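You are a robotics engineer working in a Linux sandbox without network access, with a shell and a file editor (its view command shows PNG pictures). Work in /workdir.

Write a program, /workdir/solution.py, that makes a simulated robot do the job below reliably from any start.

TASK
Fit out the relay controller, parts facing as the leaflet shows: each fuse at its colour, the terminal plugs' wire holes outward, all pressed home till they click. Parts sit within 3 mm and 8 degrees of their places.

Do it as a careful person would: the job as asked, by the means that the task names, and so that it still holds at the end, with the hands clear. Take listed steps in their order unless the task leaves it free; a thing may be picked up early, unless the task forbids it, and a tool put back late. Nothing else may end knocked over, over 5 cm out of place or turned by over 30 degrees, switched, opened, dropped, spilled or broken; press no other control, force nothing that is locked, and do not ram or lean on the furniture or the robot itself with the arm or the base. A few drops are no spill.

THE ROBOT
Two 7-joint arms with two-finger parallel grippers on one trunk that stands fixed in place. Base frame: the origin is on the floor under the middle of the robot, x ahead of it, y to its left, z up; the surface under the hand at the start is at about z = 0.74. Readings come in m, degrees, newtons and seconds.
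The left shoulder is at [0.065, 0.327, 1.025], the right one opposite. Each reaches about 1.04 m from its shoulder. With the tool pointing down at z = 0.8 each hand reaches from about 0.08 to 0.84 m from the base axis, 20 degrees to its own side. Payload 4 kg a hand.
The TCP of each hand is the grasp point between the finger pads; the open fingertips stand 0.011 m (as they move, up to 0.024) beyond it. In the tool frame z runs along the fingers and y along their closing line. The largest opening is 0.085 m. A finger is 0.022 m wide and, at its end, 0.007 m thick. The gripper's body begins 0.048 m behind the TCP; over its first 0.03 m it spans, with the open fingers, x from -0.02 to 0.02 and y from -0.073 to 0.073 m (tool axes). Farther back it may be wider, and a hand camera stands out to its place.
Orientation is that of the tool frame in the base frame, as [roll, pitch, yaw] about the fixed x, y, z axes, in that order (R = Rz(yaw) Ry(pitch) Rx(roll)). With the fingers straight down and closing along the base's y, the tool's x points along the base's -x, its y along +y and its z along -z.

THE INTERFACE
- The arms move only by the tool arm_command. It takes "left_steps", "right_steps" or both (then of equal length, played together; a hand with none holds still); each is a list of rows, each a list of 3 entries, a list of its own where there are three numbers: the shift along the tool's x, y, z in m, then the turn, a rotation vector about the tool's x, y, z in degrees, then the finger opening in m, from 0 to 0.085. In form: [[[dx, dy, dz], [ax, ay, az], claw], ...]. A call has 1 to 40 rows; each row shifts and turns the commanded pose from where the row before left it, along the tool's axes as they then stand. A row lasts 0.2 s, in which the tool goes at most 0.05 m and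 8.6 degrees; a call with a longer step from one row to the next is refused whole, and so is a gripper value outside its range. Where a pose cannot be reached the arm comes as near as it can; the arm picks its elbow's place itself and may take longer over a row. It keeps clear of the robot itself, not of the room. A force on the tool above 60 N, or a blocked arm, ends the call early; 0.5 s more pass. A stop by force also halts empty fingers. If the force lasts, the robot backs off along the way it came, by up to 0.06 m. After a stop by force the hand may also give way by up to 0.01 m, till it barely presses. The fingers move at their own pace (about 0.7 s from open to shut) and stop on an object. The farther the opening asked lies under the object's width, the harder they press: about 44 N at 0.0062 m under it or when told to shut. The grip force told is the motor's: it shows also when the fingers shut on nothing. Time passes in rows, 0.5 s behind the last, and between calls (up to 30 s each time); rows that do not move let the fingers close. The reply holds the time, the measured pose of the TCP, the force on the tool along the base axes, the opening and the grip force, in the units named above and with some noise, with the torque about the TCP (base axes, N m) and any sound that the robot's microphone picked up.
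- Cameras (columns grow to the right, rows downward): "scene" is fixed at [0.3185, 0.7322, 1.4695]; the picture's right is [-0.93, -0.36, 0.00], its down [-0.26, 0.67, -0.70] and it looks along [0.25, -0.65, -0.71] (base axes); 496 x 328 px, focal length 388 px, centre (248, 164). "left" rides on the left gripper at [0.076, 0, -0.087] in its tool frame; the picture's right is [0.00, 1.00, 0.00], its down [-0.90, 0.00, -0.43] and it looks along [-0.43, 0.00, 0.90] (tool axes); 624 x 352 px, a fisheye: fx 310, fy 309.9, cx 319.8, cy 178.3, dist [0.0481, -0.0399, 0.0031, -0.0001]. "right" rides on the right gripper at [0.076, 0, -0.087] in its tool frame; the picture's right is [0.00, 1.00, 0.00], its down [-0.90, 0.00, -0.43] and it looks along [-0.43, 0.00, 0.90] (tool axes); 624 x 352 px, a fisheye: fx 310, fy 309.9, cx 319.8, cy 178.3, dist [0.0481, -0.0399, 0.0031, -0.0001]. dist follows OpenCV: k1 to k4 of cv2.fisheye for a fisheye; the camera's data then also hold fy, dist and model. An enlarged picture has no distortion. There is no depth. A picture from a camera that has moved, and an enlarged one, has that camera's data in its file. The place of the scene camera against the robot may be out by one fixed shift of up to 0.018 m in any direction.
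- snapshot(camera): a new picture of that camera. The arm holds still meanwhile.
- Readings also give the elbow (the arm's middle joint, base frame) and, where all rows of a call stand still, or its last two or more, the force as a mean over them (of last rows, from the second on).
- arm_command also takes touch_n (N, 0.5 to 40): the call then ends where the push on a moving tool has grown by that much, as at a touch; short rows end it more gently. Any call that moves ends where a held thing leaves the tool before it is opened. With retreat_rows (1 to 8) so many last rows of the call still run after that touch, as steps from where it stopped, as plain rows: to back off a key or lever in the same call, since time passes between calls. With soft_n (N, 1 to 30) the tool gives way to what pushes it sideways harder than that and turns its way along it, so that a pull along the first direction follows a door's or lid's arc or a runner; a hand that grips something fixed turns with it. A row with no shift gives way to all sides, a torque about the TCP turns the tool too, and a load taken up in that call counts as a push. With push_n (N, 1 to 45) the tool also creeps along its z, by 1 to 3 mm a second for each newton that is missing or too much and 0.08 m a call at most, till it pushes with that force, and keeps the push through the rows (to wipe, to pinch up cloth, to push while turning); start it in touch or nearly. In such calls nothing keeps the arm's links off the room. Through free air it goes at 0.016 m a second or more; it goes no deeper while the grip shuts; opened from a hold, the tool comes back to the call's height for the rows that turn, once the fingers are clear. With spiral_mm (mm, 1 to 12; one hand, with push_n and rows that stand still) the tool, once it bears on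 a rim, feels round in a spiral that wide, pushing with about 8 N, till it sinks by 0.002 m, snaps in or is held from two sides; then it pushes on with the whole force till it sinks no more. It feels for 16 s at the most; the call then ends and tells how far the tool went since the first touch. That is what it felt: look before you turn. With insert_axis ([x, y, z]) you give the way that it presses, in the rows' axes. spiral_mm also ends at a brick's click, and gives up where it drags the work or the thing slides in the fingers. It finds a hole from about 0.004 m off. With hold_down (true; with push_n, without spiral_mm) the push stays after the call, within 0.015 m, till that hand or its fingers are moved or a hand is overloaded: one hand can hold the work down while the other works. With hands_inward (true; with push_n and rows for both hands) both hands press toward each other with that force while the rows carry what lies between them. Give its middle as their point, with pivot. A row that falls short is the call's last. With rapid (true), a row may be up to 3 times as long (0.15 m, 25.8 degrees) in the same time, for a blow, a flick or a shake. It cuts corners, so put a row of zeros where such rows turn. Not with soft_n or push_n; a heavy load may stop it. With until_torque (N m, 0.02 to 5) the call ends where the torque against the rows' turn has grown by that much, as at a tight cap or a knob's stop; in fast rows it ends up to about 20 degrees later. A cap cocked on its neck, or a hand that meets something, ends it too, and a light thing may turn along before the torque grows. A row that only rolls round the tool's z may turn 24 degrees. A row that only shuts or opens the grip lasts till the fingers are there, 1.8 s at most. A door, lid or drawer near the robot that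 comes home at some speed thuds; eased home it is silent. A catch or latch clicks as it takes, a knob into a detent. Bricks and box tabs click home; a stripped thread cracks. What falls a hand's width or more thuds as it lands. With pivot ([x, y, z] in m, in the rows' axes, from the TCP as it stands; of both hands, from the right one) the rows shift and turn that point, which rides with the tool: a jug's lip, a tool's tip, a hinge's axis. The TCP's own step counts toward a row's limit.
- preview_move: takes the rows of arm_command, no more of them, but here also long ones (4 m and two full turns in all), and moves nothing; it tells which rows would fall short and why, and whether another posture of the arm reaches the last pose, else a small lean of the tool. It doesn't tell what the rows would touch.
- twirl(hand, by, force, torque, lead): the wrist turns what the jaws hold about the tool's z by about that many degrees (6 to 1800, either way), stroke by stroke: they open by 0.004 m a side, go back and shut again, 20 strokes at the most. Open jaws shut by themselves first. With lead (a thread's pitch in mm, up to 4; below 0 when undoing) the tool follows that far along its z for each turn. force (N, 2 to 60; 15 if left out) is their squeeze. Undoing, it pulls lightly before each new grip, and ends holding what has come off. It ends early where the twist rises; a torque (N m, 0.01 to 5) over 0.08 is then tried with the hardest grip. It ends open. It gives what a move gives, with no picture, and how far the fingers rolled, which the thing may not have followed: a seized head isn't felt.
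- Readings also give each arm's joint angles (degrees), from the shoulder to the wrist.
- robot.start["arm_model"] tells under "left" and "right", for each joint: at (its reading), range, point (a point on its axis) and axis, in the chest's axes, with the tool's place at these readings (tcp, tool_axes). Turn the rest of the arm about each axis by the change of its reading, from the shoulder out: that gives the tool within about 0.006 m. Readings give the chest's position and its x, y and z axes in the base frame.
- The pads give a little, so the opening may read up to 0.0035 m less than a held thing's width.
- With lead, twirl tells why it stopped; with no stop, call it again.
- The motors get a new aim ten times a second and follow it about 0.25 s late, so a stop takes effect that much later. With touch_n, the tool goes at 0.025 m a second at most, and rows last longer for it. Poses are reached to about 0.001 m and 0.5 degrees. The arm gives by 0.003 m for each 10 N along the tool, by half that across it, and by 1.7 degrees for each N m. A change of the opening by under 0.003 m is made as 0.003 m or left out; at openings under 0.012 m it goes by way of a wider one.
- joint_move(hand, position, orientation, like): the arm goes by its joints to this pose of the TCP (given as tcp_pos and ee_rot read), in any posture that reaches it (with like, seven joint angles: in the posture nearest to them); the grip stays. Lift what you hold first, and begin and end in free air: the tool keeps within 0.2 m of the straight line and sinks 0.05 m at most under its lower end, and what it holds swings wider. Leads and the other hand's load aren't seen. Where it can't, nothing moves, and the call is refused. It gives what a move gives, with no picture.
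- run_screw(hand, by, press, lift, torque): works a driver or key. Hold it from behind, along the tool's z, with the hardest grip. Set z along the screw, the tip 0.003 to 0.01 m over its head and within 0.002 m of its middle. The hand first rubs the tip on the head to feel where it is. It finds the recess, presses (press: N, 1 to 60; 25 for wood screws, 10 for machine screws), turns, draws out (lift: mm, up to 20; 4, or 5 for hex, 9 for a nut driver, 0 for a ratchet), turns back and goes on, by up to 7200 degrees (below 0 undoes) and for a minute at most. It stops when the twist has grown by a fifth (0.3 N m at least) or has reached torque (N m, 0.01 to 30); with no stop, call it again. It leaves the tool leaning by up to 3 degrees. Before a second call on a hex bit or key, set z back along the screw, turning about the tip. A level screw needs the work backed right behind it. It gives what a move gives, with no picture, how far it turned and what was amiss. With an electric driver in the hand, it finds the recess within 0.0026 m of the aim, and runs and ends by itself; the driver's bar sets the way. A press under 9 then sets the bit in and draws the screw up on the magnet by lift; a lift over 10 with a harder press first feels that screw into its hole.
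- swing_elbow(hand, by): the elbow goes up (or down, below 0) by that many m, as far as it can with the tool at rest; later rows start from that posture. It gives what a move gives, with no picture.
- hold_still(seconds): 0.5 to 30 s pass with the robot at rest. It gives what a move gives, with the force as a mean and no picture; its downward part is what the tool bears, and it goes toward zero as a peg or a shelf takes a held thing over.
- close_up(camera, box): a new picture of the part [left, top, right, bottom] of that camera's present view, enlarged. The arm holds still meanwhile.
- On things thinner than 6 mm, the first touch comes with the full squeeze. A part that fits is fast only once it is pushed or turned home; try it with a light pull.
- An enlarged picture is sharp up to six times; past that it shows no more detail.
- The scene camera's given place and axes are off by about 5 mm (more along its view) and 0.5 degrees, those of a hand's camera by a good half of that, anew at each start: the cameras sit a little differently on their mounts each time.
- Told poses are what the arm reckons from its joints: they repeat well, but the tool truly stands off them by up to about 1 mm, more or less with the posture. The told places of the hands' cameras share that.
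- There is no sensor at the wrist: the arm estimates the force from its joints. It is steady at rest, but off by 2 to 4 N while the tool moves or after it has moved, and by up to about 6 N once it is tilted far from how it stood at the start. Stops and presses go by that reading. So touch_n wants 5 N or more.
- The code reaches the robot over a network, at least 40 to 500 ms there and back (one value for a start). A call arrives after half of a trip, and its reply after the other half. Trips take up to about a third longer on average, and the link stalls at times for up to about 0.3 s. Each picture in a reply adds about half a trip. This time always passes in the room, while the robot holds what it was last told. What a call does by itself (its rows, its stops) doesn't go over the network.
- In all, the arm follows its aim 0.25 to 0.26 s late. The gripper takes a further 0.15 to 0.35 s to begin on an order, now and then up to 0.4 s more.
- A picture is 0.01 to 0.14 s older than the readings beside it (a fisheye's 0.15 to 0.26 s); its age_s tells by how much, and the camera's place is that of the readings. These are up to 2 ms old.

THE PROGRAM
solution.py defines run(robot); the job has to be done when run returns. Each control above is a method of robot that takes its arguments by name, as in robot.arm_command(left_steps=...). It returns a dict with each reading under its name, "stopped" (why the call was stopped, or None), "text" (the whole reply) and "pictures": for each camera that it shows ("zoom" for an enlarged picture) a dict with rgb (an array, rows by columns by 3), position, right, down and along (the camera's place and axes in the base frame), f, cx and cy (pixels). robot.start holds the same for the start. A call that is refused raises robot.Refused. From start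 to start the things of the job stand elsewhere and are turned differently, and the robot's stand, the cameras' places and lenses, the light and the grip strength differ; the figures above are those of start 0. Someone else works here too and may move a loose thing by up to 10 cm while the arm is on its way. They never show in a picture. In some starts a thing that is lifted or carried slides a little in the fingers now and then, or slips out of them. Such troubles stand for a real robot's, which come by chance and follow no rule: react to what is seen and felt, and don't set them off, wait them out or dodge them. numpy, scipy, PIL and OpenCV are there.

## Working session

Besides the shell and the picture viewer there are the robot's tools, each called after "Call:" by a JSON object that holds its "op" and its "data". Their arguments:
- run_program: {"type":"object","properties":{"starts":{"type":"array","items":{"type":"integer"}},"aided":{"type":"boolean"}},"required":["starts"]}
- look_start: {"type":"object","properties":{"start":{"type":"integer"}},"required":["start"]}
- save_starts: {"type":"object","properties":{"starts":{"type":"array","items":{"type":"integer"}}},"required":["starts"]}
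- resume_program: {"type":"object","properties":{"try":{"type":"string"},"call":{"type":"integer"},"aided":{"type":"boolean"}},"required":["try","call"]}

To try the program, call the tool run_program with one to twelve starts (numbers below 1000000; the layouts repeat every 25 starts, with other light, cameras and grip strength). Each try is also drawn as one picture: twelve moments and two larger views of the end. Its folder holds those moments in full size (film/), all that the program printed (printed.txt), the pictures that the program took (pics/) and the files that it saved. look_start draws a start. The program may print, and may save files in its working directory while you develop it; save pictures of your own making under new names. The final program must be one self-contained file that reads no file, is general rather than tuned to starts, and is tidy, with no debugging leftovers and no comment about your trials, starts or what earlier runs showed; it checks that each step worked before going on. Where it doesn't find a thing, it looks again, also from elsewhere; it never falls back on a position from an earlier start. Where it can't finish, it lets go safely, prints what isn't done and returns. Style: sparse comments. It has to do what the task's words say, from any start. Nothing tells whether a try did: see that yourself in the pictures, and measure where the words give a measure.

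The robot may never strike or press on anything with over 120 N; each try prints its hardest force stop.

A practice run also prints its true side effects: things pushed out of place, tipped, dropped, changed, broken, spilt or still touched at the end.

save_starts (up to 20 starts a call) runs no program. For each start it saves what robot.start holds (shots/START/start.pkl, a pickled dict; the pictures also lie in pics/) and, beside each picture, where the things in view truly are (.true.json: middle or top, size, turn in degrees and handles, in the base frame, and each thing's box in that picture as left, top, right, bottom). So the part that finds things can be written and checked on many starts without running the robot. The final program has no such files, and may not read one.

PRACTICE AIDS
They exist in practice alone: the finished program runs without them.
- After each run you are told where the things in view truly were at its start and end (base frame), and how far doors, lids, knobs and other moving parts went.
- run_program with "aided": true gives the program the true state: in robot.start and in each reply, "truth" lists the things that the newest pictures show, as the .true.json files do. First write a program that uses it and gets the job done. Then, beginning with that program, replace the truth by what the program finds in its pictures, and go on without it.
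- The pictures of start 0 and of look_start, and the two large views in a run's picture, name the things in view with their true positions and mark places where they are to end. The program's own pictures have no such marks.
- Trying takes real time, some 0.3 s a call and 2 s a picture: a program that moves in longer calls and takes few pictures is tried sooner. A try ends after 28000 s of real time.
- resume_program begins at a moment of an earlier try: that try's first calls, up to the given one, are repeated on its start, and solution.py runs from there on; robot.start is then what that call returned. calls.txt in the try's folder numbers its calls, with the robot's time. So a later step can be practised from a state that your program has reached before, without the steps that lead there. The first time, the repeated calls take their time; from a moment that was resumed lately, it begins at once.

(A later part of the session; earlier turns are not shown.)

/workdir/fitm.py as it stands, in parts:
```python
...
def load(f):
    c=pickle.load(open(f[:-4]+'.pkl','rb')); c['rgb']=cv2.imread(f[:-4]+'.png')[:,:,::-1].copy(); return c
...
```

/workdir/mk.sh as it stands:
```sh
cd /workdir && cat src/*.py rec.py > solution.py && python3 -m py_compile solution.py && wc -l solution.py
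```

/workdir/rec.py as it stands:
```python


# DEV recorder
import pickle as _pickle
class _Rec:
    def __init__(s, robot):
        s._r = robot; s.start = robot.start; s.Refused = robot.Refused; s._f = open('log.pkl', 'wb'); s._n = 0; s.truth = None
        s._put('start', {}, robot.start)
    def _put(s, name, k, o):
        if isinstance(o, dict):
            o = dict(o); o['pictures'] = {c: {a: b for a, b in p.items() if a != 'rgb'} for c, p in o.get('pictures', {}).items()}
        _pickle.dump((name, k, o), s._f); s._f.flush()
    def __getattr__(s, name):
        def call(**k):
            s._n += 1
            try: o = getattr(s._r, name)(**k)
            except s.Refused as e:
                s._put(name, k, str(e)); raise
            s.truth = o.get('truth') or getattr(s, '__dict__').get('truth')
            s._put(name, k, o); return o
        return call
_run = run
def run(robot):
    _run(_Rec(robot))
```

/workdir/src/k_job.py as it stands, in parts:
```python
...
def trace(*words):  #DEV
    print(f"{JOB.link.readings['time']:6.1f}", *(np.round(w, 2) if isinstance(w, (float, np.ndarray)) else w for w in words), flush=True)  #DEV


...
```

```bash
cd /workdir && cat src/e_pictures.py src/f_hand.py src/g_find.py; cat dl.py
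```

```text
# ---------------------------------------------------------------- pictures

def sample(image, uv, how=cv2.INTER_LINEAR):
    flat = np.asarray(uv, np.float32).reshape(-1, 2)
    padded = np.zeros((-(-len(flat) // 512) * 512 or 512, 2), np.float32)
    padded[:len(flat)] = flat
    out = cv2.remap(image, padded.reshape(-1, 512, 2), None, how, borderMode=cv2.BORDER_REPLICATE)
    return out.reshape(len(padded), -1)[:len(flat)].reshape(np.shape(uv)[:-1] + image.shape[2:])


def camera_pose(picture):
    R = np.stack([picture["right"], picture["down"], picture["along"]], 1)
    return pose(Rotation.from_matrix(R).as_matrix(), picture["position"])


LEVELS = np.linspace(np.log(12), np.log(267), 48)


@cache
def likelihoods():
    """For each colour, in steps of its logarithm, how likely each stuff is to show it."""
    def split(tone):
        return tone - tone.mean(-1, keepdims=True), tone.mean(-1)
    tint, light = split(grid(LEVELS, LEVELS, LEVELS).reshape(-1, 3).astype(np.float32))
    table = np.zeros((len(light), len(STUFFS)), np.float32)
    for k, (colour, spread, gloss) in enumerate(PALETTE.values()):
        for shade, share in ((1, 0.8), (0.5, 0.2)):
            for white, weight in ((0, 1), (20, gloss + 0.1), (50, gloss), (100, gloss / 2), (220, gloss / 4)):
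                centre, level = split(np.log(np.minimum(vec(*colour) * shade + white, 255) + 12))
                strength = np.linalg.norm(centre)
                along = (tint - centre) @ unit(centre)
                wide, narrow = 0.045 + 0.16 * strength, 0.045 + 0.06 * strength
                off = ((tint - centre) ** 2).sum(1) - along ** 2
                far = (along / wide) ** 2 + off / narrow ** 2 + ((light - level) / spread) ** 2
                table[:, k] += share * weight / (wide * narrow * spread) * (1 + far / 8) ** -6
        table[:, k] /= table[:, k].sum()
    return np.log(table * len(light) + 0.3)


class View:
    """A pinhole picture, its camera's pose, and the screens that ride in front of that camera."""

    def __init__(self, picture, shift=np.zeros(3), gain=np.ones(3), screens=()):
        self.f, self.centre = picture["f"], vec(picture["cx"], picture["cy"]) - 0.5
        self.size = vec(*picture["rgb"].shape[1::-1])
        self.T = camera_pose(picture) @ pose(p=shift)
        self.rgb = cv2.GaussianBlur(picture["rgb"], (0, 0), 0.7)
        self.gain, self.screens = gain, list(screens)

    @property
    def eye(self):
        return self.T[:3, 3]

    def project(self, points):
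        p = apply(inv(self.T), points)
        return self.centre + self.f * p[..., :2] / np.maximum(p[..., 2:], 0.01)

    def shows(self, uv, border=3):
        return ((uv >= border) & (uv <= self.size - 1 - border)).all(-1)

    def on_level(self, uv, z):
        m = (np.asarray(uv, float) - self.centre) / self.f
        d = np.concatenate([m, np.ones_like(m[..., :1])], -1) @ self.T[:3, :3].T
        return self.eye + d * (z - self.eye[2]) / np.minimum(d[..., 2:], -1e-3)

    def scale(self, point):
        """Pixels to a metre at that point."""
        return self.f / max(apply(inv(self.T), point)[2], 0.01)

    def tone(self, uv):
        return np.log(sample(self.rgb, uv).astype(np.float32) + 12)

    def stuffs(self, uv):
        """The log-likelihood of each stuff at these pixels."""
        rgb = sample(self.rgb, uv)
        tone = np.log(rgb * np.where(rgb.min(-1, keepdims=True) > 225, 1, self.gain) + 12)
        i = np.clip((tone - LEVELS[0]) / (LEVELS[1] - LEVELS[0]) + 0.5, 0, 47).astype(int)
        return likelihoods()[i @ (48 * 48, 48, 1)]


class Edges:
    """The edges in one picture that lie near those of a posed shape."""

    def __init__(self, shape, T, view, reach, screens=(), most=500):
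        p, d, crease = shape.outline(apply(inv(T), view.eye))
        uv = view.project(apply(T, p))
        i = np.flatnonzero(view.shows(uv))
        i = i[~hidden(apply(T, p[i]), view.eye, [*screens, *view.screens])]
        self.share = len(i) / max(len(p), 1)
        i = i[::1 + len(i) // most]
        self.view, self.points, uv = view, p[i], uv[i]
        along = unit(view.project(apply(T, p[i] + d[i] * 1e-4)) - uv)
        self.normal = along[:, ::-1] * vec(-1, 1)
        self.scale = view.scale(apply(T, p[i].mean(0) if len(i) else shape.middle))
        pixels = max(2.0, reach * self.scale)
        pitch = max(0.7, pixels / 12)
        t = np.arange(-np.ceil(pixels / pitch) - 3, np.ceil(pixels / pitch) + 4) * pitch
        spread = vec(-1, 0, 1) * max(1.2, 0.35 * MM * self.scale)
        taps = uv[:, None, None] + t[:, None, None] * self.normal[:, None, None] + spread[:, None] * along[:, None, None]
        change = ndimage.gaussian_filter1d(view.tone(taps).mean(2), max(0.8, 0.08 * MM * self.scale / pitch), 1, 1)
        force = np.linalg.norm(change - 0.6 * change.mean(2, keepdims=True), axis=2)[:, 2:-2]
        force, t = force * max(2.0, 0.3 * MM * self.scale / pitch), t[2:-2]
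        peak = (force[:, 1:-1] >= force[:, :-2]) & (force[:, 1:-1] > force[:, 2:])
        merit = peak * np.tanh(force[:, 1:-1] / 0.25) * np.exp(-(t[1:-1] / pixels) ** 2)
        k, rows = merit.argmax(1) + 1, np.arange(len(i))
        a, b, c = force[rows, k - 1], force[rows, k], force[rows, k + 1]
        offset = t[k] + pitch * np.clip((a - c) / (2 * np.minimum(a - 2 * b + c, -1e-9)), -1, 1)
        self.found, self.miss = uv + offset[:, None] * self.normal, offset / self.scale
        self.trust = np.where(crease[i], 0.5, 1.0)
        self.weight = self.trust * peak[rows, k - 1] * np.clip((b - 0.012) / 0.06, 0, 1)

    def errors(self, T):
        return ((self.view.project(apply(T, self.points)) - self.found) * self.normal).sum(1) / self.scale

    def match(self):
        """The share of the shape's edges that the picture shows in their places."""
        within = max(0.35 * MM, 1.1 / self.scale)
        return (self.weight * np.exp(-(self.miss / within) ** 2)).sum() / (self.trust.sum() + 3)


def refine(shape, T, views, prior, reaches, screens=()):
    """Lays the shape's edges on the pictures'; prior(T) gives a function that tells misfits in units of their spread."""
    for reach in reaches:
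        edges = [Edges(shape, T, view, reach * MM, screens) for view in views]
        weights, misfits = np.concatenate([e.weight for e in edges]), prior(T)
        width = 0.45 * max(reach * MM, 1.5 / min(e.scale for e in edges))

        def moved(x):
            turn = from_rotvec(x[3:])
            return T @ pose(turn, x[:3] + shape.middle - turn @ shape.middle)

        def residuals(x):
            return np.concatenate([*(e.errors(moved(x)) / width for e in edges), misfits(moved(x)), x[:3] / 0.004, x[3:] / 0.15])
        x = np.zeros(6)
        first = residuals(x)
        J = np.stack([(residuals(1e-5 * e) - first) / 1e-5 for e in np.eye(6)], 1)
        for _ in range(3):
            r = first + J @ x
            w = np.ones(len(r))
            w[:len(weights)] = weights / (1 + r[:len(weights)] ** 2) ** 2
            x = x - np.linalg.solve((J.T * w) @ J, (J.T * w) @ r)
        T = moved(x)
    return T


def level_at(z, spread):
    """The prior of a thing that stands level with its origin at that height."""
    return lambda _: lambda T: np.r_[T[2, :2] / 1e-4, (T[2, 3] - z) / spread]


# ---------------------------------------------------------------- the gripper

WIDEST = 85 * MM


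def fingertip(opening):
    """How far the fingertips stand beyond the TCP."""
    return np.sqrt(0.05715 ** 2 - (opening / 2 - 0.0049) ** 2) - 0.0325


def finger_boxes(opening):
    """Pads, bars and knuckles in the tool's frame."""
    one = MM * np.array([[(-11, 0, -37.5), (11, 6.4, 0)], [(-7.5, 6, -38), (7.5, 13, -6)], [(-20, -3, -70), (20, 22, -38)]])
    one = one + vec(0, opening / 2, fingertip(opening))
    return np.vstack([one, np.sort(one * vec(1, -1, 1), 1)])


def pad_outline(opening):
    """Points on the pads' outline as the hand's camera sees it, and directions that lead off the pads."""
    lines = (((-11, 0.1, -34), (-11, 0.1, -9), (0, -1, 0), 12), ((11, 6.45, -12), (11, 6.45, -7), (0, 1, 0), 6),
             ((10.6, 1.5, -2.5), (10.6, 5, -2.5), (0.85, 0, 0.53), 8), ((-11, 0.8, -36.7), (-11, 3, -36.7), (0, 0, -1), 6))
    points = np.vstack([np.linspace(a, b, n) for a, b, _, n in lines]) * MM + vec(0, opening / 2, fingertip(opening))
    outward = np.vstack([np.tile(d, (n, 1)) for _, _, d, n in lines])
    return np.vstack([points, points * vec(1, -1, 1)]), np.vstack([outward, outward * vec(1, -1, 1)])


def camera_shift(shots):
    """How far the camera truly sits from its told place, from views of its own fingers with tool pose and opening."""
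    shift = np.zeros(3)
    for step, count in ((1.2, 8), (0.5, 4), (0.2, 4), (0.08, 4)):
        steps = np.arange(-count, count + 1) * step * MM
        shifts = shift + grid(steps, steps, steps[::2] * 1.5).reshape(-1, 3)
        contrast = -0.002 * ((shifts / 0.004) ** 2).sum(1)
        for view, tool, opening in shots:
            points, outward = pad_outline(opening)
            moved = apply(tool, points) - (shifts @ view.T[:3, :3].T)[:, None]
            off = outward @ tool[:3, :3].T * max(step, 0.25) * MM
            outer, inner = (view.tone(view.project(moved + s * off)).mean(-1) for s in (1, -1))
            contrast += np.tanh(outer - inner).mean(1)
        shift = shifts[contrast.argmax()]
    return shift, contrast.max() / len(shots)


# ---------------------------------------------------------------- finding the furniture

CELL = 3 * MM
GROUND = grid(np.arange(0.2, 1.05, CELL), np.arange(-0.85, 0.7, CELL))


def ground_map(views, z):
    """Seen from above at that height: how much each cell looks like mat, grey, green and black."""
    groups = (("mat",), ("grey", "paper", "metal"), ("laminate", "green"), ("black",))
    points = np.concatenate([GROUND, np.full_like(GROUND[..., :1], z)], -1)
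    total, weight = np.zeros(GROUND.shape[:2] + (4,), np.float32), np.full(GROUND.shape[:2], 1e-3, np.float32)
    for view in views:
        uv = view.project(points)
        seen = view.shows(uv)
        chances = np.exp(view.stuffs(uv[seen]))
        chances /= chances.sum(1, keepdims=True)
        near = (0.4 / np.linalg.norm(points[seen] - view.eye, axis=1)) ** 4
        total[seen] += near[:, None] * np.stack([chances[:, [STUFFS.index(s) for s in g]].sum(1) for g in groups], 1)
        weight[seen] += near
    return total / weight[..., None]


def stencil_fit(ground, stencil, reach, yaws):
    """The best score of a stencil (a function of x and y) for each cell, and its yaw."""
    n = int(reach / CELL)
    cells = grid(*[np.arange(-n, n + 1) * CELL] * 2)
    padded = np.pad(ground, [(n, n), (n, n)] + [(0, 0)] * (ground.ndim - 2))
    best, turn = np.full(ground.shape[:2], -np.inf), np.zeros(ground.shape[:2])
    for yaw in yaws:
        local = cells @ rot(EZ, yaw)[:2, :2]
        score = cv2.matchTemplate(padded, stencil(local[..., 0], local[..., 1]).astype(np.float32), cv2.TM_CCORR)
        best, turn = np.maximum(score, best), np.where(score > best, yaw, turn)
    return best, turn


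def peak_pose(score, turn, z):
    at = np.unravel_index(score.argmax(), score.shape)
    return pose(rot(EZ, turn[at]), (*GROUND[at], z)), score[at]


def centre_surround(x, y, length, width, rim=9 * MM):
    off = np.maximum(np.abs(x) - length / 2, np.abs(y) - width / 2)
    inside, around = off < 0, (off > 0) & (off < rim)
    return inside / inside.sum() - around / around.sum()


def covers(T, shape, margin):
    local = (GROUND - T[:2, 3]) @ T[:2, :2]
    return ((local > shape.lo[:2] - margin) & (local < shape.hi[:2] + margin)).all(-1)


def best_views(views, T, shape, count):
    points = apply(T, shape.edges[0][::7])
    return sorted(views, key=lambda v: -v.shows(v.project(points)).mean() * v.scale(T[:3, 3]))[:count]


def fit_furniture(shape, T, views, reaches, screens=(), spread=0.5 * MM):
    T = refine(shape, T, views, level_at(T[2, 3], spread), reaches, screens)
    edges = [Edges(shape, T, view, MM, screens) for view in views]
    return T, np.average([e.match() for e in edges], weights=[e.share + 1e-6 for e in edges])


def find_board(views, ground):
    def stencil(x, y):
        sockets = BOARD.boxes[BOARD.stuffs == STUFFS.index("black")]
        black = sum((lo[0] < x) & (x < hi[0]) & (lo[1] < y) & (y < hi[1]) for lo, hi in sockets)
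        outline = centre_surround(x, y, 0.25, 0.15)
        return np.stack([outline, black / black.sum() - np.maximum(outline, 0)], -1)
    layers = np.stack([ground[..., 2] + ground[..., 3], ground[..., 3]], -1)
    T, score = peak_pose(*stencil_fit(layers, stencil, 0.16, range(0, 360, 5)), TABLE + BOARD_HEIGHT)
    T, match = fit_furniture(BOARD, T, best_views(views, T, BOARD, 4), (7, 5, 3, 2, 1.2, 0.8))
    return T if score > 0.6 and match > 0.2 else None


def find_leaflet(views, board):
    def stencil(x, y):
        return centre_surround(x, y - 0.004, 0.42, 0.012, 0.014) * (y < 0.010)
    ground = ground_map(views, TABLE)
    layer = (ground[..., 1] - ground[..., 0]) * ~covers(board, BOARD, 0.004)
    T, score = peak_pose(*stencil_fit(layer, stencil, 0.23, range(-130, -49, 2)), TABLE)
    return T @ pose(p=-9 * MM * EY) if score > 0.7 else None


def find_racks(views, ground, taken):
    layer = ground[..., 1] + ground[..., 3] / 2 - ground[..., 0]
    for T, shape in taken:
        layer[covers(T, shape, 0.003)] = 0
    fits = [stencil_fit(layer, lambda x, y: centre_surround(x, y, 0.198, w), 0.115, range(0, 180, 4)) for w in (0.033, 0.048)]
    score, turn = np.maximum(fits[0][0], fits[1][0]), np.where(fits[0][0] > fits[1][0], fits[0][1], fits[1][1])
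    racks = []
    for _ in RACKS:
        T, best = peak_pose(score, turn, TABLE)
        if best < 0.8:
            break
        score[covers(T, RACKS[0], 0.02)] = 0
        near = best_views(views, T, RACKS[0], 3)
        tries = [(*fit_furniture(shape, T @ pose(rot(EZ, a)), near, (6, 4, 2.5, 1.5, 1)), shape)
                 for shape, a in [*((s, 0) for s in RACKS), (RACKS[-1], 180)]]
        T, _, shape = max(tries, key=lambda t: t[1])
        racks.append((T, shape))
    return racks


def read_labels(views, board):
    """The fuse colours in the order of the holders."""
    votes = np.zeros((4, 4))
    for view in views:
        for i, x in enumerate(COLUMNS):
            uv = view.project(apply(board, grid(x + np.linspace(-8, 8, 5), [-25, -23], [0]).reshape(-1, 3) * MM))
            if view.shows(uv).all():
                votes[i] += view.stuffs(uv)[:, [STUFFS.index(c) for c in FUSE_COLOURS]].mean(0)
    return [FUSE_COLOURS[k] for k in linear_sum_assignment(-votes)[1]]
import glob,pickle,sys,json,time,os
def source(*names):
    for f in names: exec(compile(open(f'/workdir/src/{f}.py').read(),f,'exec'),globals())
source(*sorted(os.path.basename(f)[:-3] for f in glob.glob('/workdir/src/*.py')))
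np.set_printoptions(precision=2,suppress=True,linewidth=170)
def readlog(d,rgb=True):
    f=open(d+'/log.pkl','rb'); L=[]
    while True:
        try: L.append(pickle.load(f))
        except EOFError: break
    files=[x for x in sorted(glob.glob(d+'/pics/*.png'),key=lambda x:int(os.path.basename(x).split('_')[0])) if not os.path.basename(x).startswith('000')]
    k=0
    for i,(name,kw,o) in enumerate(L):
        if not isinstance(o,dict): continue
        for c,p in o['pictures'].items():
            if i==0: p['file']=f'{d}/pics/000_{c}.png'
            else: p['file']=files[k] if k<len(files) else None; k+=1
            if rgb and p['file'] and os.path.exists(p['file']): p['rgb']=cv2.imread(p['file'])[:,:,::-1].copy()
    return L
def tcp(o,h): return pose(Rotation.from_euler('xyz',o[h+'_ee_rot'],degrees=True).as_matrix(),o[h+'_tcp_pos'])
def survey(s):
    L=readlog(glob.glob(f'/workdir/runs/01[12]_start{s}')[0]); own={'left':[],'right':[]}; tiles=[]; snaps=[]; last=None
    for name,kw,o in L:
        if not isinstance(o,dict): print('refused',s,name,o); continue
        if 'left_tcp_pos' in o: last=o
        if name in('close_up','snapshot'):
            p=list(o['pictures'].values())[0]; h=kw['camera']; p.update(hand=h,tool=tcp(last,h),w=last[h+'_gripper_width'])
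            (snaps if name=='snapshot' else own[h] if kw['box'][1]==130 else tiles).append(p)
    truth=json.load(open(f'/workdir/shots/{s%25}/pics/000_scene.true.json'))['things']
    return dict(own=own,tiles=tiles,snaps=snaps,truth=truth,start=L[0][2])
def sheet(ims,out,cols=3,s=1.0):
    ims=[cv2.resize(i,None,fx=s,fy=s,interpolation=cv2.INTER_AREA) for i in ims]
    h=max(i.shape[0] for i in ims); w=max(i.shape[1] for i in ims)
    M=np.zeros((h*-(-len(ims)//cols),w*cols,3),np.uint8)
    for k,i in enumerate(ims): M[k//cols*h:k//cols*h+i.shape[0],k%cols*w:k%cols*w+i.shape[1]]=i if i.ndim==3 else i[...,None]
    cv2.imwrite(out,M[:,:,::-1])
def label(im,t,at=(4,16),col=(255,255,0),s=0.55):
    im=np.ascontiguousarray(im); cv2.putText(im,str(t),(int(at[0]),int(at[1])),0,s,col,1,cv2.LINE_AA); return im
def views(s,D=None):
    D=D or survey(s); C=pickle.load(open('/workdir/calib.pkl','rb')); V=[]
    for p in D['tiles']:
        v=View(p,*C[s,p['hand']]); v.hand=p['hand']; v.tool=p['tool']; V.append(v)
    return V,D
def draw(view,shape,T,screens=(),im=None,col=(255,0,255),r=12):
    im=view.rgb.copy() if im is None else im
    e=Edges(shape,T,view,0.0005,screens,most=3000); within=max(0.35*MM,1.1/e.scale)
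    for u,w in zip(view.project(apply(T,e.points)),e.weight/e.trust*np.exp(-(e.miss/within)**2)):
        cv2.circle(im,tuple((u*16).round().astype(int)),r,col if w>0.4 else (255,255,0),-1,cv2.LINE_AA,4)
    return im
def crop(view,im,P,half,size=200):
    u=view.project(vec(*P)); k=size/(2*half*view.scale(vec(*P)))
    return cv2.warpAffine(im,np.array([[k,0,size/2-k*u[0]],[0,k,size/2-k*u[1]]]),(size,size),flags=cv2.INTER_LINEAR)
def furn(s):
    F={**pickle.load(open('/workdir/furn_a.pkl','rb')),**pickle.load(open('/workdir/furn_b.pkl','rb'))}
    B,Lf,R=F[s]
    return [(B,BOARD),*((T,RACKS[k]) for T,k in R),(Lf@pose(p=-9*MM*EY)@LEAFLET_SLOPE,LEAFLET)]
def tname(n): return {'green terminal plug':'plug','white knob':'knob','orange relay':'relay'}.get(n, n if 'fuse' in n else n.split(' ',1)[1])
WANT=[n for n in PARTS for _ in range(4 if n in('plug','relay') else 1)]
```

```bash
cd /workdir && python3 - <<'E'
p='src/k_job.py'; s=open(p).read()
s=s.replace('''for w in words), flush=True)  #DEV''','''for w in words), flush=True, file=open("trace.txt", "a"))  #DEV''')
open(p,'w').write(s)
E
bash mk.sh; python3 - <<'E'
import json
t=json.load(open('/workdir/shots/0/pics/000_scene.true.json'))['things']
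print(t[0]); print([x['name'] for x in t])
E
```

```text
1799 solution.py
{'name': 'red fuse', 'centre': [0.553, 0.198, 0.742], 'size': [0.019, 0.006, 0.019], 'yaw': -171.0, 'tilt': 87, 'foot_top_z': [0.739, 0.746], 'box': [229, 196, 238, 204]}
['red fuse', 'blue fuse', 'yellow fuse', 'green fuse', 'green terminal plug', 'green terminal plug', 'green terminal plug', 'green terminal plug', 'blue display module', 'purple control module', 'red radio module', 'white knob', 'orange relay', 'orange relay', 'orange relay', 'orange relay']
```

Call:
{"op": "run_program", "data": {"starts": [1,3], "aided": true}}

```text
start 1: the program ran to its end; ended at 2623 s after 1188 calls; force stops 0; side effects: none; picture: runs/013_start1/film.png
truly, at the start (base frame, m): red fuse middle [0.541, 0.221, 0.742], turned -61.0 degrees; blue fuse middle [0.514, 0.329, 0.742], turned 7.0 degrees; yellow fuse middle [0.606, 0.118, 0.742], turned 153.0 degrees; green fuse middle [0.609, 0.193, 0.742], turned 172.0 degrees; green terminal plug middle [0.399, 0.286, 0.746], turned -70.0 degrees; green terminal plug middle [0.409, 0.152, 0.756], turned -118.0 degrees; green terminal plug middle [0.386, 0.11, 0.756], turned -118.0 degrees; green terminal plug middle [0.524, 0.108, 0.746], turned -11.0 degrees; blue display module middle [0.731, -0.344, 0.749], turned -171.0 degrees; purple control module middle [0.66, -0.26, 0.749], turned 73.0 degrees; red radio module middle [0.444, -0.123, 0.754], turned 7.0 degrees; white knob middle [0.497, -0.351, 0.748], turned 83.0 degrees; orange relay middle [0.715, 0.35, 0.75], turned -128.0 degrees; orange relay middle [0.823, 0.224, 0.75], turned -1.0 degrees; orange relay middle [0.737, 0.24, 0.75], turned -145.0 degrees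; orange relay middle [0.66, 0.044, 0.751], turned 20.0 degrees
truly, at the end (base frame, m): red fuse middle [0.55, 0.028, 0.764], turned -90.0 degrees; blue fuse middle [0.526, -0.013, 0.755], turned 89.0 degrees; yellow fuse middle [0.606, 0.118, 0.742], turned 153.0 degrees; green fuse middle [0.55, -0.095, 0.765], turned -90.0 degrees; green terminal plug middle [0.506, -0.054, 0.766], turned -90.0 degrees; green terminal plug middle [0.506, -0.013, 0.766], turned -91.0 degrees; green terminal plug middle [0.506, 0.028, 0.766], turned 90.0 degrees; green terminal plug middle [0.506, -0.095, 0.766], turned -90.0 degrees; blue display module middle [0.606, -0.156, 0.764], turned -89.0 degrees; purple control module middle [0.558, -0.156, 0.764], turned -90.0 degrees; red radio module middle [0.51, -0.137, 0.77], turned -90.0 degrees; white knob middle [0.51, -0.178, 0.77], turned -166.0 degrees; orange relay middle [0.598, -0.013, 0.775], turned -90.0 degrees; orange relay middle [0.597, -0.095, 0.775], turned -90.0 degrees; orange relay middle [0.598, -0.054, 0.775], turned -90.0 degrees; orange relay middle [0.598, 0.028, 0.775], turned -90.0 degrees
Not fitted: blue fuse, yellow fuse, plug

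start 3: the program ran to its end; ended at 2080 s after 1059 calls; force stops 0; side effects: none; picture: runs/013_start3/film.png
truly, at the start (base frame, m): red fuse middle [0.58, 0.231, 0.754], turned -90.0 degrees; blue fuse middle [0.739, 0.298, 0.742], turned -110.0 degrees; yellow fuse middle [0.625, 0.161, 0.742], turned -65.0 degrees; green fuse middle [0.555, 0.168, 0.742], turned -165.0 degrees; green terminal plug middle [0.437, 0.276, 0.746], turned -138.0 degrees; green terminal plug middle [0.505, 0.279, 0.756], turned -90.0 degrees; green terminal plug middle [0.539, 0.226, 0.746], turned -68.0 degrees; green terminal plug middle [0.418, 0.087, 0.746], turned 103.0 degrees; blue display module middle [0.527, -0.246, 0.749], turned -65.0 degrees; purple control module middle [0.655, -0.448, 0.749], turned -90.0 degrees; red radio module middle [0.715, -0.109, 0.754], turned -138.0 degrees; white knob middle [0.731, -0.018, 0.748], turned -155.0 degrees; orange relay middle [0.624, 0.327, 0.75], turned 77.0 degrees; orange relay middle [0.793, 0.257, 0.75], turned -67.0 degrees; orange relay middle [0.709, 0.112, 0.75], turned -106.0 degrees; orange relay middle [0.794, 0.175, 0.75], turned 40.0 degrees
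truly, at the end (base frame, m): red fuse middle [0.55, 0.078, 0.765], turned -90.0 degrees; blue fuse middle [0.55, 0.037, 0.764], turned 90.0 degrees; yellow fuse middle [0.413, -0.26, 0.742], turned 89.0 degrees; green fuse middle [0.55, -0.045, 0.764], turned 90.0 degrees; green terminal plug middle [0.506, -0.004, 0.766], turned -90.0 degrees; green terminal plug middle [0.506, 0.078, 0.766], turned -90.0 degrees; green terminal plug middle [0.507, -0.045, 0.77], turned -90.0 degrees; green terminal plug middle [0.506, 0.037, 0.766], turned -90.0 degrees; blue display module middle [0.606, -0.106, 0.764], turned -90.0 degrees; purple control module middle [0.558, -0.106, 0.764], turned -90.0 degrees; red radio module middle [0.51, -0.088, 0.769], turned -91.0 degrees; white knob middle [0.51, -0.128, 0.77], turned -61.0 degrees; orange relay middle [0.598, 0.078, 0.775], turned 90.0 degrees; orange relay middle [0.598, -0.004, 0.775], turned -90.0 degrees; orange relay middle [0.598, 0.036, 0.775], turned -90.0 degrees; orange relay middle [0.598, -0.045, 0.775], turned 90.0 degrees
Not fitted: yellow fuse, plug
```

```bash
cd /workdir; ls runs/013_start1 | head; wc runs/013_start1/trace.txt; head -150 runs/013_start1/trace.txt | cut -c1-170
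```

```text
calls.txt
film
film.png
log.pkl
pics
printed.txt
solution.py
trace.txt
  315  3659 19912 runs/013_start1/trace.txt
  76.9 survey 6 16 missing []
  76.9 red fuse -> seat right [0.54 0.22 0.74] tilt 90 lean 60>30 cost 5.4
  97.9  locate 1.64 0.36 0.39 err [ 0.  -1.5  0.5] tilt 90/87 yaw -61/-61.0
 102.0  locate 1.58 0.23 0.38 err [ 0.  -1.3  0.4] tilt 90/87 yaw -62/-61.0
 111.0  gripped 19.0 of 19.1 [-0.06 -0.75 -0.85] [ 0.8 -0.6  0.7]
 126.2  board 0.75 [ 0.39 -0.99  0.26] 752.5 -89.85
 128.1  held 0.6 [ 0.11 -0.21  0.21] [ 0.06 -6.35 -0.04] err [-0.3 -0.3  0.4] tilt 6/3 yaw 90/90.0
 132.1  held 1.26 [ 0.05 -0.05 -0.12] [0.03 1.05 0.  ] err [-0.1 -1.1  0.5] tilt 1/4 yaw 90/90.0
 132.1  board 0.7 [-0.1  -0.07  0.13] 752.63 -89.75
 136.4  touch 6.07 [-0.26 -0.09] 0
 153.9  spiral [ 0.34 -0.89  0.57] 0 None
 157.4  push 22 [ 1.54 -0.89 -2.03] 0
 161.5  push 32 [ 1.74 -1.29 -1.03] 0
 166.0 red fuse -> seat right [0.55 0.03 0.76] tilt 0 lean 0>0 cost 1.1
 172.7  locate 1.47 3.74 0.88 err [-0.3 -2.9 -3.9] tilt 0/3 yaw -91/90.0
 176.9  locate 1.53 2.19 0.46 err [-0.  -2.1 -1.9] tilt 0/3 yaw -91/90.0
 186.0  gripped 5.4 of 5.3 [ 0.26  0.03 -0.44] [ 0.4  0.1 -0.8]
 192.0  board 0.69 [ 0.28 -0.08 -0.1 ] 752.53 -89.86
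 194.0  held 1.06 [ 0.28 -0.01  0.64] [-0.01  1.17 -0.01] err [-0.3 -2.5 -2.5] tilt 1/2 yaw -90/90.0
 197.8  held 1.01 [0.11 0.01 0.26] [-0.02  2.99 -0.01] err [-0.1 -2.1 -3.2] tilt 3/2 yaw -90/90.0
 197.8  board 0.61 [-0.06  0.34  0.08] 752.6 -89.82
 202.3  touch 3.4 [-0.55 -0.05] 0
 205.4  push 22 [-0.35 -0.25  3.3 ] 0
 210.6  push 32 [-0.35  0.45 -3.6 ] 0
 214.1 red fuse -> seat right [0.55 0.03 0.76] tilt 0 lean 0>0 cost 1.1
 219.2  locate -0.27 3.41 9.34 err [-19.8  -8.2  10.5] tilt 9/87 yaw -91/103.0
 219.2  locate again 1.29 err [ 0.7 -1.2  0.9] tilt 79/87 yaw -78/103.0
 219.2  other plan 0.01 96.15
 219.2 red fuse -> seat right [0.57 0.04 0.76] tilt 79 lean 59>20 cost 5.5
 230.0  locate 1.45 1.22 4.55 err [-0.5 -1.1  0.7] tilt 82/87 yaw -78/103.0
 234.2  locate 1.39 0.7 1.22 err [-0.4 -1.   0.1] tilt 84/87 yaw -78/103.0
 243.3  gripped 19.0 of 19.1 [0.94 0.21 0.23] [0.  0.  1.4]
 259.3  board 0.75 [1.61 1.02 0.07] 752.64 -89.82
 261.2  held 0.61 [ 0.15 -0.24  0.46] [ 0.08 -0.03 -0.04] err [-0.  -0.5  0.8] tilt 0/4 yaw 90/-91.0
 265.2  held 1.17 [-0.06 -0.09 -0.12] [ 0.15  4.45 -0.13] err [-0.2 -0.5  0. ] tilt 4/4 yaw 90/-90.0
 265.2  board 0.65 [ 0.02 -0.01 -0.06] 752.58 -89.71
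 269.9  touch 6.02 [-0.34  0.26] 0
 282.8  spiral [-2.44  0.36 -2.98] 1 and): it sank and bears again, or is held fro
 288.0  HOME 1.21 20.9 12.43 err [ 0.7 -0.4  0. ] tilt 0/1 yaw 90/-90.0
 289.9 blue fuse -> seat right [0.51 0.33 0.74] tilt 90 lean 50>40 cost 6.1
 301.1  locate 1.56 0.86 0.95 err [ 0.9 -0.6  0.6] tilt 90/87 yaw 7/7.0
 305.1  locate 1.44 0.39 0.52 err [ 0.7 -0.2  0.5] tilt 90/87 yaw 6/7.0
 314.2  gripped 19.0 of 19.1 [ 0.21  0.32 -0.7 ] [ 2.6  0.1 -2.7]
 329.0  board 0.75 [-0.76  0.06 -0.03] 752.62 -89.73
 331.0  held 0.56 [-0.46 -0.06  0.51] [ 0.   -8.33 -0.01] err [-1.2 -0.5 -0.1] tilt 8/3 yaw 90/90.0
 335.0  held 1.13 [-0.94  0.02  0.73] [-0.   -2.39 -0.02] err [-0.2 -0.9 -0. ] tilt 3/5 yaw 90/90.0
 335.0  board 0.69 [-0.04 -0.06 -0.13] 752.49 -89.67
 339.2  touch 6.39 [0.12 0.52] 0
 356.6  spiral [0.82 0.62 0.69] 0 None
 360.3  push 22 [ 1.82  0.52 -1.61] 0
 364.3  push 32 [ 1.92  0.32 -1.91] 0
 369.2 blue fuse -> seat right [ 0.55 -0.01  0.76] tilt 0 lean 0>0 cost 1.1
 376.9  locate 0.17 13.13 83.9 err [13.4 -1.9  2.1] tilt 83/87 yaw 88/89.0
 376.9  locate again 1.17 err [ 4.4 -0.6  3.9] tilt 24/87 yaw 95/89.0
 381.7  locate 0.94 12.29 27.1 err [ 0.8 -1.6 -7.8] tilt 0/87 yaw 83/89.0
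 381.7  locate again 1.02 err [0.1 1.5 5.1] tilt 33/87 yaw -96/89.0
 381.7  other plan 0.01 29.79
 381.7 blue fuse -> seat right [ 0.53 -0.01  0.76] tilt 33 lean 17>20 cost 2.7
 388.1  locate 1.07 0.98 16.69 err [0.9 0.9 5.1] tilt 41/87 yaw 91/89.0
 388.1  other plan 0.01 100.67
 388.1 blue fuse -> seat right [ 0.53 -0.01  0.76] tilt 41 lean 27>30 cost 4.4
 396.9  locate 1.08 3.9 54.57 err [0.  0.3 1.3] tilt 80/87 yaw -89/89.0
 396.9  other plan 0.02 172.14
 396.9 blue fuse -> seat right [ 0.53 -0.01  0.76] tilt 80 lean 30>50 cost 6.7
 396.9 TROUBLE out of reach
 396.9 blue fuse -> seat right [ 0.53 -0.01  0.76] tilt 80 lean 30>50 cost 8.8
 396.9 TROUBLE out of reach
 396.9 blue fuse -> seat right [ 0.53 -0.01  0.76] tilt 80 lean 30>50 cost 9.7
 396.9 TROUBLE out of reach
 396.9 blue fuse -> seat right [ 0.53 -0.01  0.76] tilt 80 lean 30>50 cost 11.8
 396.9 TROUBLE out of reach
 396.9 yellow fuse -> table 90 right [0.61 0.12 0.74] tilt 90 lean 0>0 cost 11.2
 412.3  locate 1.64 2.89 1.31 err [-1.8 -1.3  0.5] tilt 89/87 yaw -27/153.0
 417.4  locate 1.55 2.36 0.19 err [-2.2 -0.7 -1.8] tilt 89/87 yaw -27/153.0
 417.4 TROUBLE no way to grip the yellow fuse
 419.6 TROUBLE no way to grip the yellow fuse
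 419.6 TROUBLE no way to grip the yellow fuse
 419.6 TROUBLE no way to grip the yellow fuse
 419.6 TROUBLE no way to grip the yellow fuse
 419.6 TROUBLE no way to grip the yellow fuse
 419.6 TROUBLE no way to grip the yellow fuse
 419.6 TROUBLE no way to grip the yellow fuse
 427.9 green fuse -> table 90 left [0.61 0.19 0.74] tilt 90 lean 0>0 cost 10.6
 439.2  locate 1.57 4.65 1.03 err [-1.2  2.9  0.7] tilt 90/87 yaw 173/172.0
 444.3  locate 1.47 0.73 0.56 err [-0.9  2.2  0.7] tilt 90/87 yaw 172/172.0
 454.5  gripped 18.7 of 18.9 [-0.03 -0.15 -0.89] [ 1.5 -2.   2. ]
 465.2  held 1.41 [ 0.45 -0.17  0.88] [ 0.01  3.27 -0.03] err [ 1.3 -0.4 -1.2] tilt 90/88 yaw 30/30.0
 471.0  down [-0.65  0.27 -0.42]
 486.9 green fuse -> seat right [ 0.34 -0.16  0.74] tilt 90 lean 70>20 cost 5.2
 505.4  locate 1.8 1.23 1.23 err [-0.2 -0.1  0.4] tilt 89/87 yaw -150/30.0
 509.4  locate 1.8 0.02 0.15 err [-0.2 -0.1  0.4] tilt 89/87 yaw -151/30.0
 518.0  gripped 19.0 of 19.1 [-0.29 -0.53  0.71] [ 2.8  0.  -1.7]
 533.6  board 0.67 [-0.1  -0.41  0.4 ] 752.92 -89.89
 535.6  held 1.36 [-0.07  0.07 -0.21] [-0.05 -4.82  0.  ] err [-0.3 -0.8  0.5] tilt 5/1 yaw 90/-89.0
 539.6  held 0.78 [-0.63  0.02  0.51] [-0.01  3.04 -0.03] err [-0.9 -1.2 -0.1] tilt 3/3 yaw 90/-90.0
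 539.6  board 0.6 [-0.07  0.28 -0.38] 752.54 -89.82
 544.2  touch 5.69 [-0.19  1.28] 0
 561.7  spiral [0.41 1.88 0.59] 0 None
 565.1  push 22 [ 0.41  1.78 -3.01] 1
 570.0  HOME 0.79 19.62 0.77 err [-1.1 -1.6 -1. ] tilt 0/1 yaw 90/-90.0
 571.8 plug -> seat right [0.39 0.11 0.76] tilt 0 lean 0>0 cost 1.1
 577.5  locate 1.42 1.54 1.84 err [ 1.  -1.9  1.9] tilt 0/0 yaw 60/-118.0
 581.5  locate 1.37 4.35 1.09 err [-0.2 -2.8 -2.2] tilt 0/0 yaw 61/-118.0
 590.6  gripped 12.9 of 12.5 [ 0.28  0.75 -0.41] [ 0.9  1.6 -0.9]
 602.9  board 0.77 [ 0.66  1.53 -0.19] 752.37 -89.94
 604.9  held 1.09 [0.2  0.   0.26] [ 0.05  1.84 -0.04] err [ 0.2  0.8 -1.7] tilt 2/1 yaw -90/90.0
 608.9  held 0.7 [ 0.07 -0.03 -0.09] [ 0.02  0.19 -0.05] err [-0.2  0.  -1.8] tilt 0/2 yaw -90/90.0
 608.9  board 0.65 [ 0.2  -0.02 -0.27] 752.1 -89.92
 613.9  touch 4.54 [0.7 0.5] 0
 617.7  push 22 [ 0.5   1.3  -2.56] 0
 622.1  push 32 [ 0.7   1.7  -7.36] 0
 625.5 plug -> seat right [0.51 0.03 0.77] tilt 0 lean 0>0 cost 1.1
 639.0  locate 0.77 1.57 4.06 err [-0.2 -1.6 -0.3] tilt 4/0 yaw -90/90.0
 639.0  locate again 0.77 err [-0.2 -1.6 -0.3] tilt 4/0 yaw -90/90.0
 643.1  locate 0.66 0.83 1.44 err [-0.1 -1.7 -1.2] tilt 3/0 yaw -91/90.0
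 643.1  locate again 0.66 err [-0.1 -1.7 -1.2] tilt 3/0 yaw -91/90.0
 643.1 TROUBLE the plug is not where it was
 650.9 search ['plug']
 655.7 search ['plug']
 744.8 survey 6 13 missing ['plug']
 863.5 survey 6 13 missing ['plug']
 863.5 TROUBLE no way to grip the blue fuse
 863.5 TROUBLE no way to grip the blue fuse
 863.5 TROUBLE no way to grip the blue fuse
 863.5 TROUBLE no way to grip the blue fuse
 863.5 plug -> seat right [0.41 0.15 0.76] tilt 0 lean 0>0 cost 1.1
 882.6  locate 1.36 1.71 179.59 err [ 1.3 -1.8  1.9] tilt 0/0 yaw -121/-118.0
 886.7  locate 1.41 5.18 5.62 err [-0.1 -3.2 -2.8] tilt 5/0 yaw -118/-118.0
 895.9  gripped 13.6 of 12.5 [-0.84 -0.25 -1.08] [0.6 0.5 0.3]
 904.1  board 0.72 [ 0.81 -1.43 -1.7 ] 752.9 -89.86
 906.1  held 0.59 [ 0.28 -0.01 -0.36] [ 0.06  1.55 -0.06] err [ 0.8 -3.2 -2.9] tilt 1/5 yaw -90/-90.0
 910.2  held 0.6 [ 0.2  -0.    0.04] [ 0.01  0.58 -0.03] err [ 0.4 -2.5 -2.9] tilt 1/5 yaw -90/-90.0
 910.2  board 0.6 [-0.28  0.25  0.01] 752.9 -89.91
 912.4 TROUBLE the hand did not get there
 934.6 search ['plug']
 939.2 search ['plug']
1014.2 survey 6 13 missing ['plug']
1133.8 survey 6 13 missing ['plug']
1133.8 plug -> seat right [ 0.4  -0.04  0.75] tilt 0 lean 0>0 cost 1.0
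1155.0  locate 1.3 2.41 1.56 err [ 0.6 -1.5 -0. ] tilt 0/0 yaw -91/-90.0
1159.1  locate 1.29 0.25 1.77 err [ 0.4 -1.4 -0.1] tilt 0/0 yaw -90/-90.0
1168.8  gripped 13.3 of 12.5 [-0.17  0.2  -0.65] [ 1.5  1.3 -1.9]
1176.0  board 0.72 [ 0.91 -0.95 -2.31] 752.79 -89.92
1178.0  held 0.48 [ 0.86 -0.04  1.37] [-0.1   1.37  0.04] err [-0.2 -0.7 -0.4] tilt 1/0 yaw -90/-90.0
1182.0  held 0.58 [ 0.95 -0.24  1.32] [-0.05  1.62 -0.01] err [ 0.  -0.6 -0.6] tilt 2/0 yaw -90/-90.0
1182.0  board 0.7 [-0.44  0.17  0.05] 752.84 -89.94
1184.4 TROUBLE the hand did not get there
1207.0 search ['plug']
1211.7 search ['plug']
1287.2 survey 6 13 missing ['plug']
```

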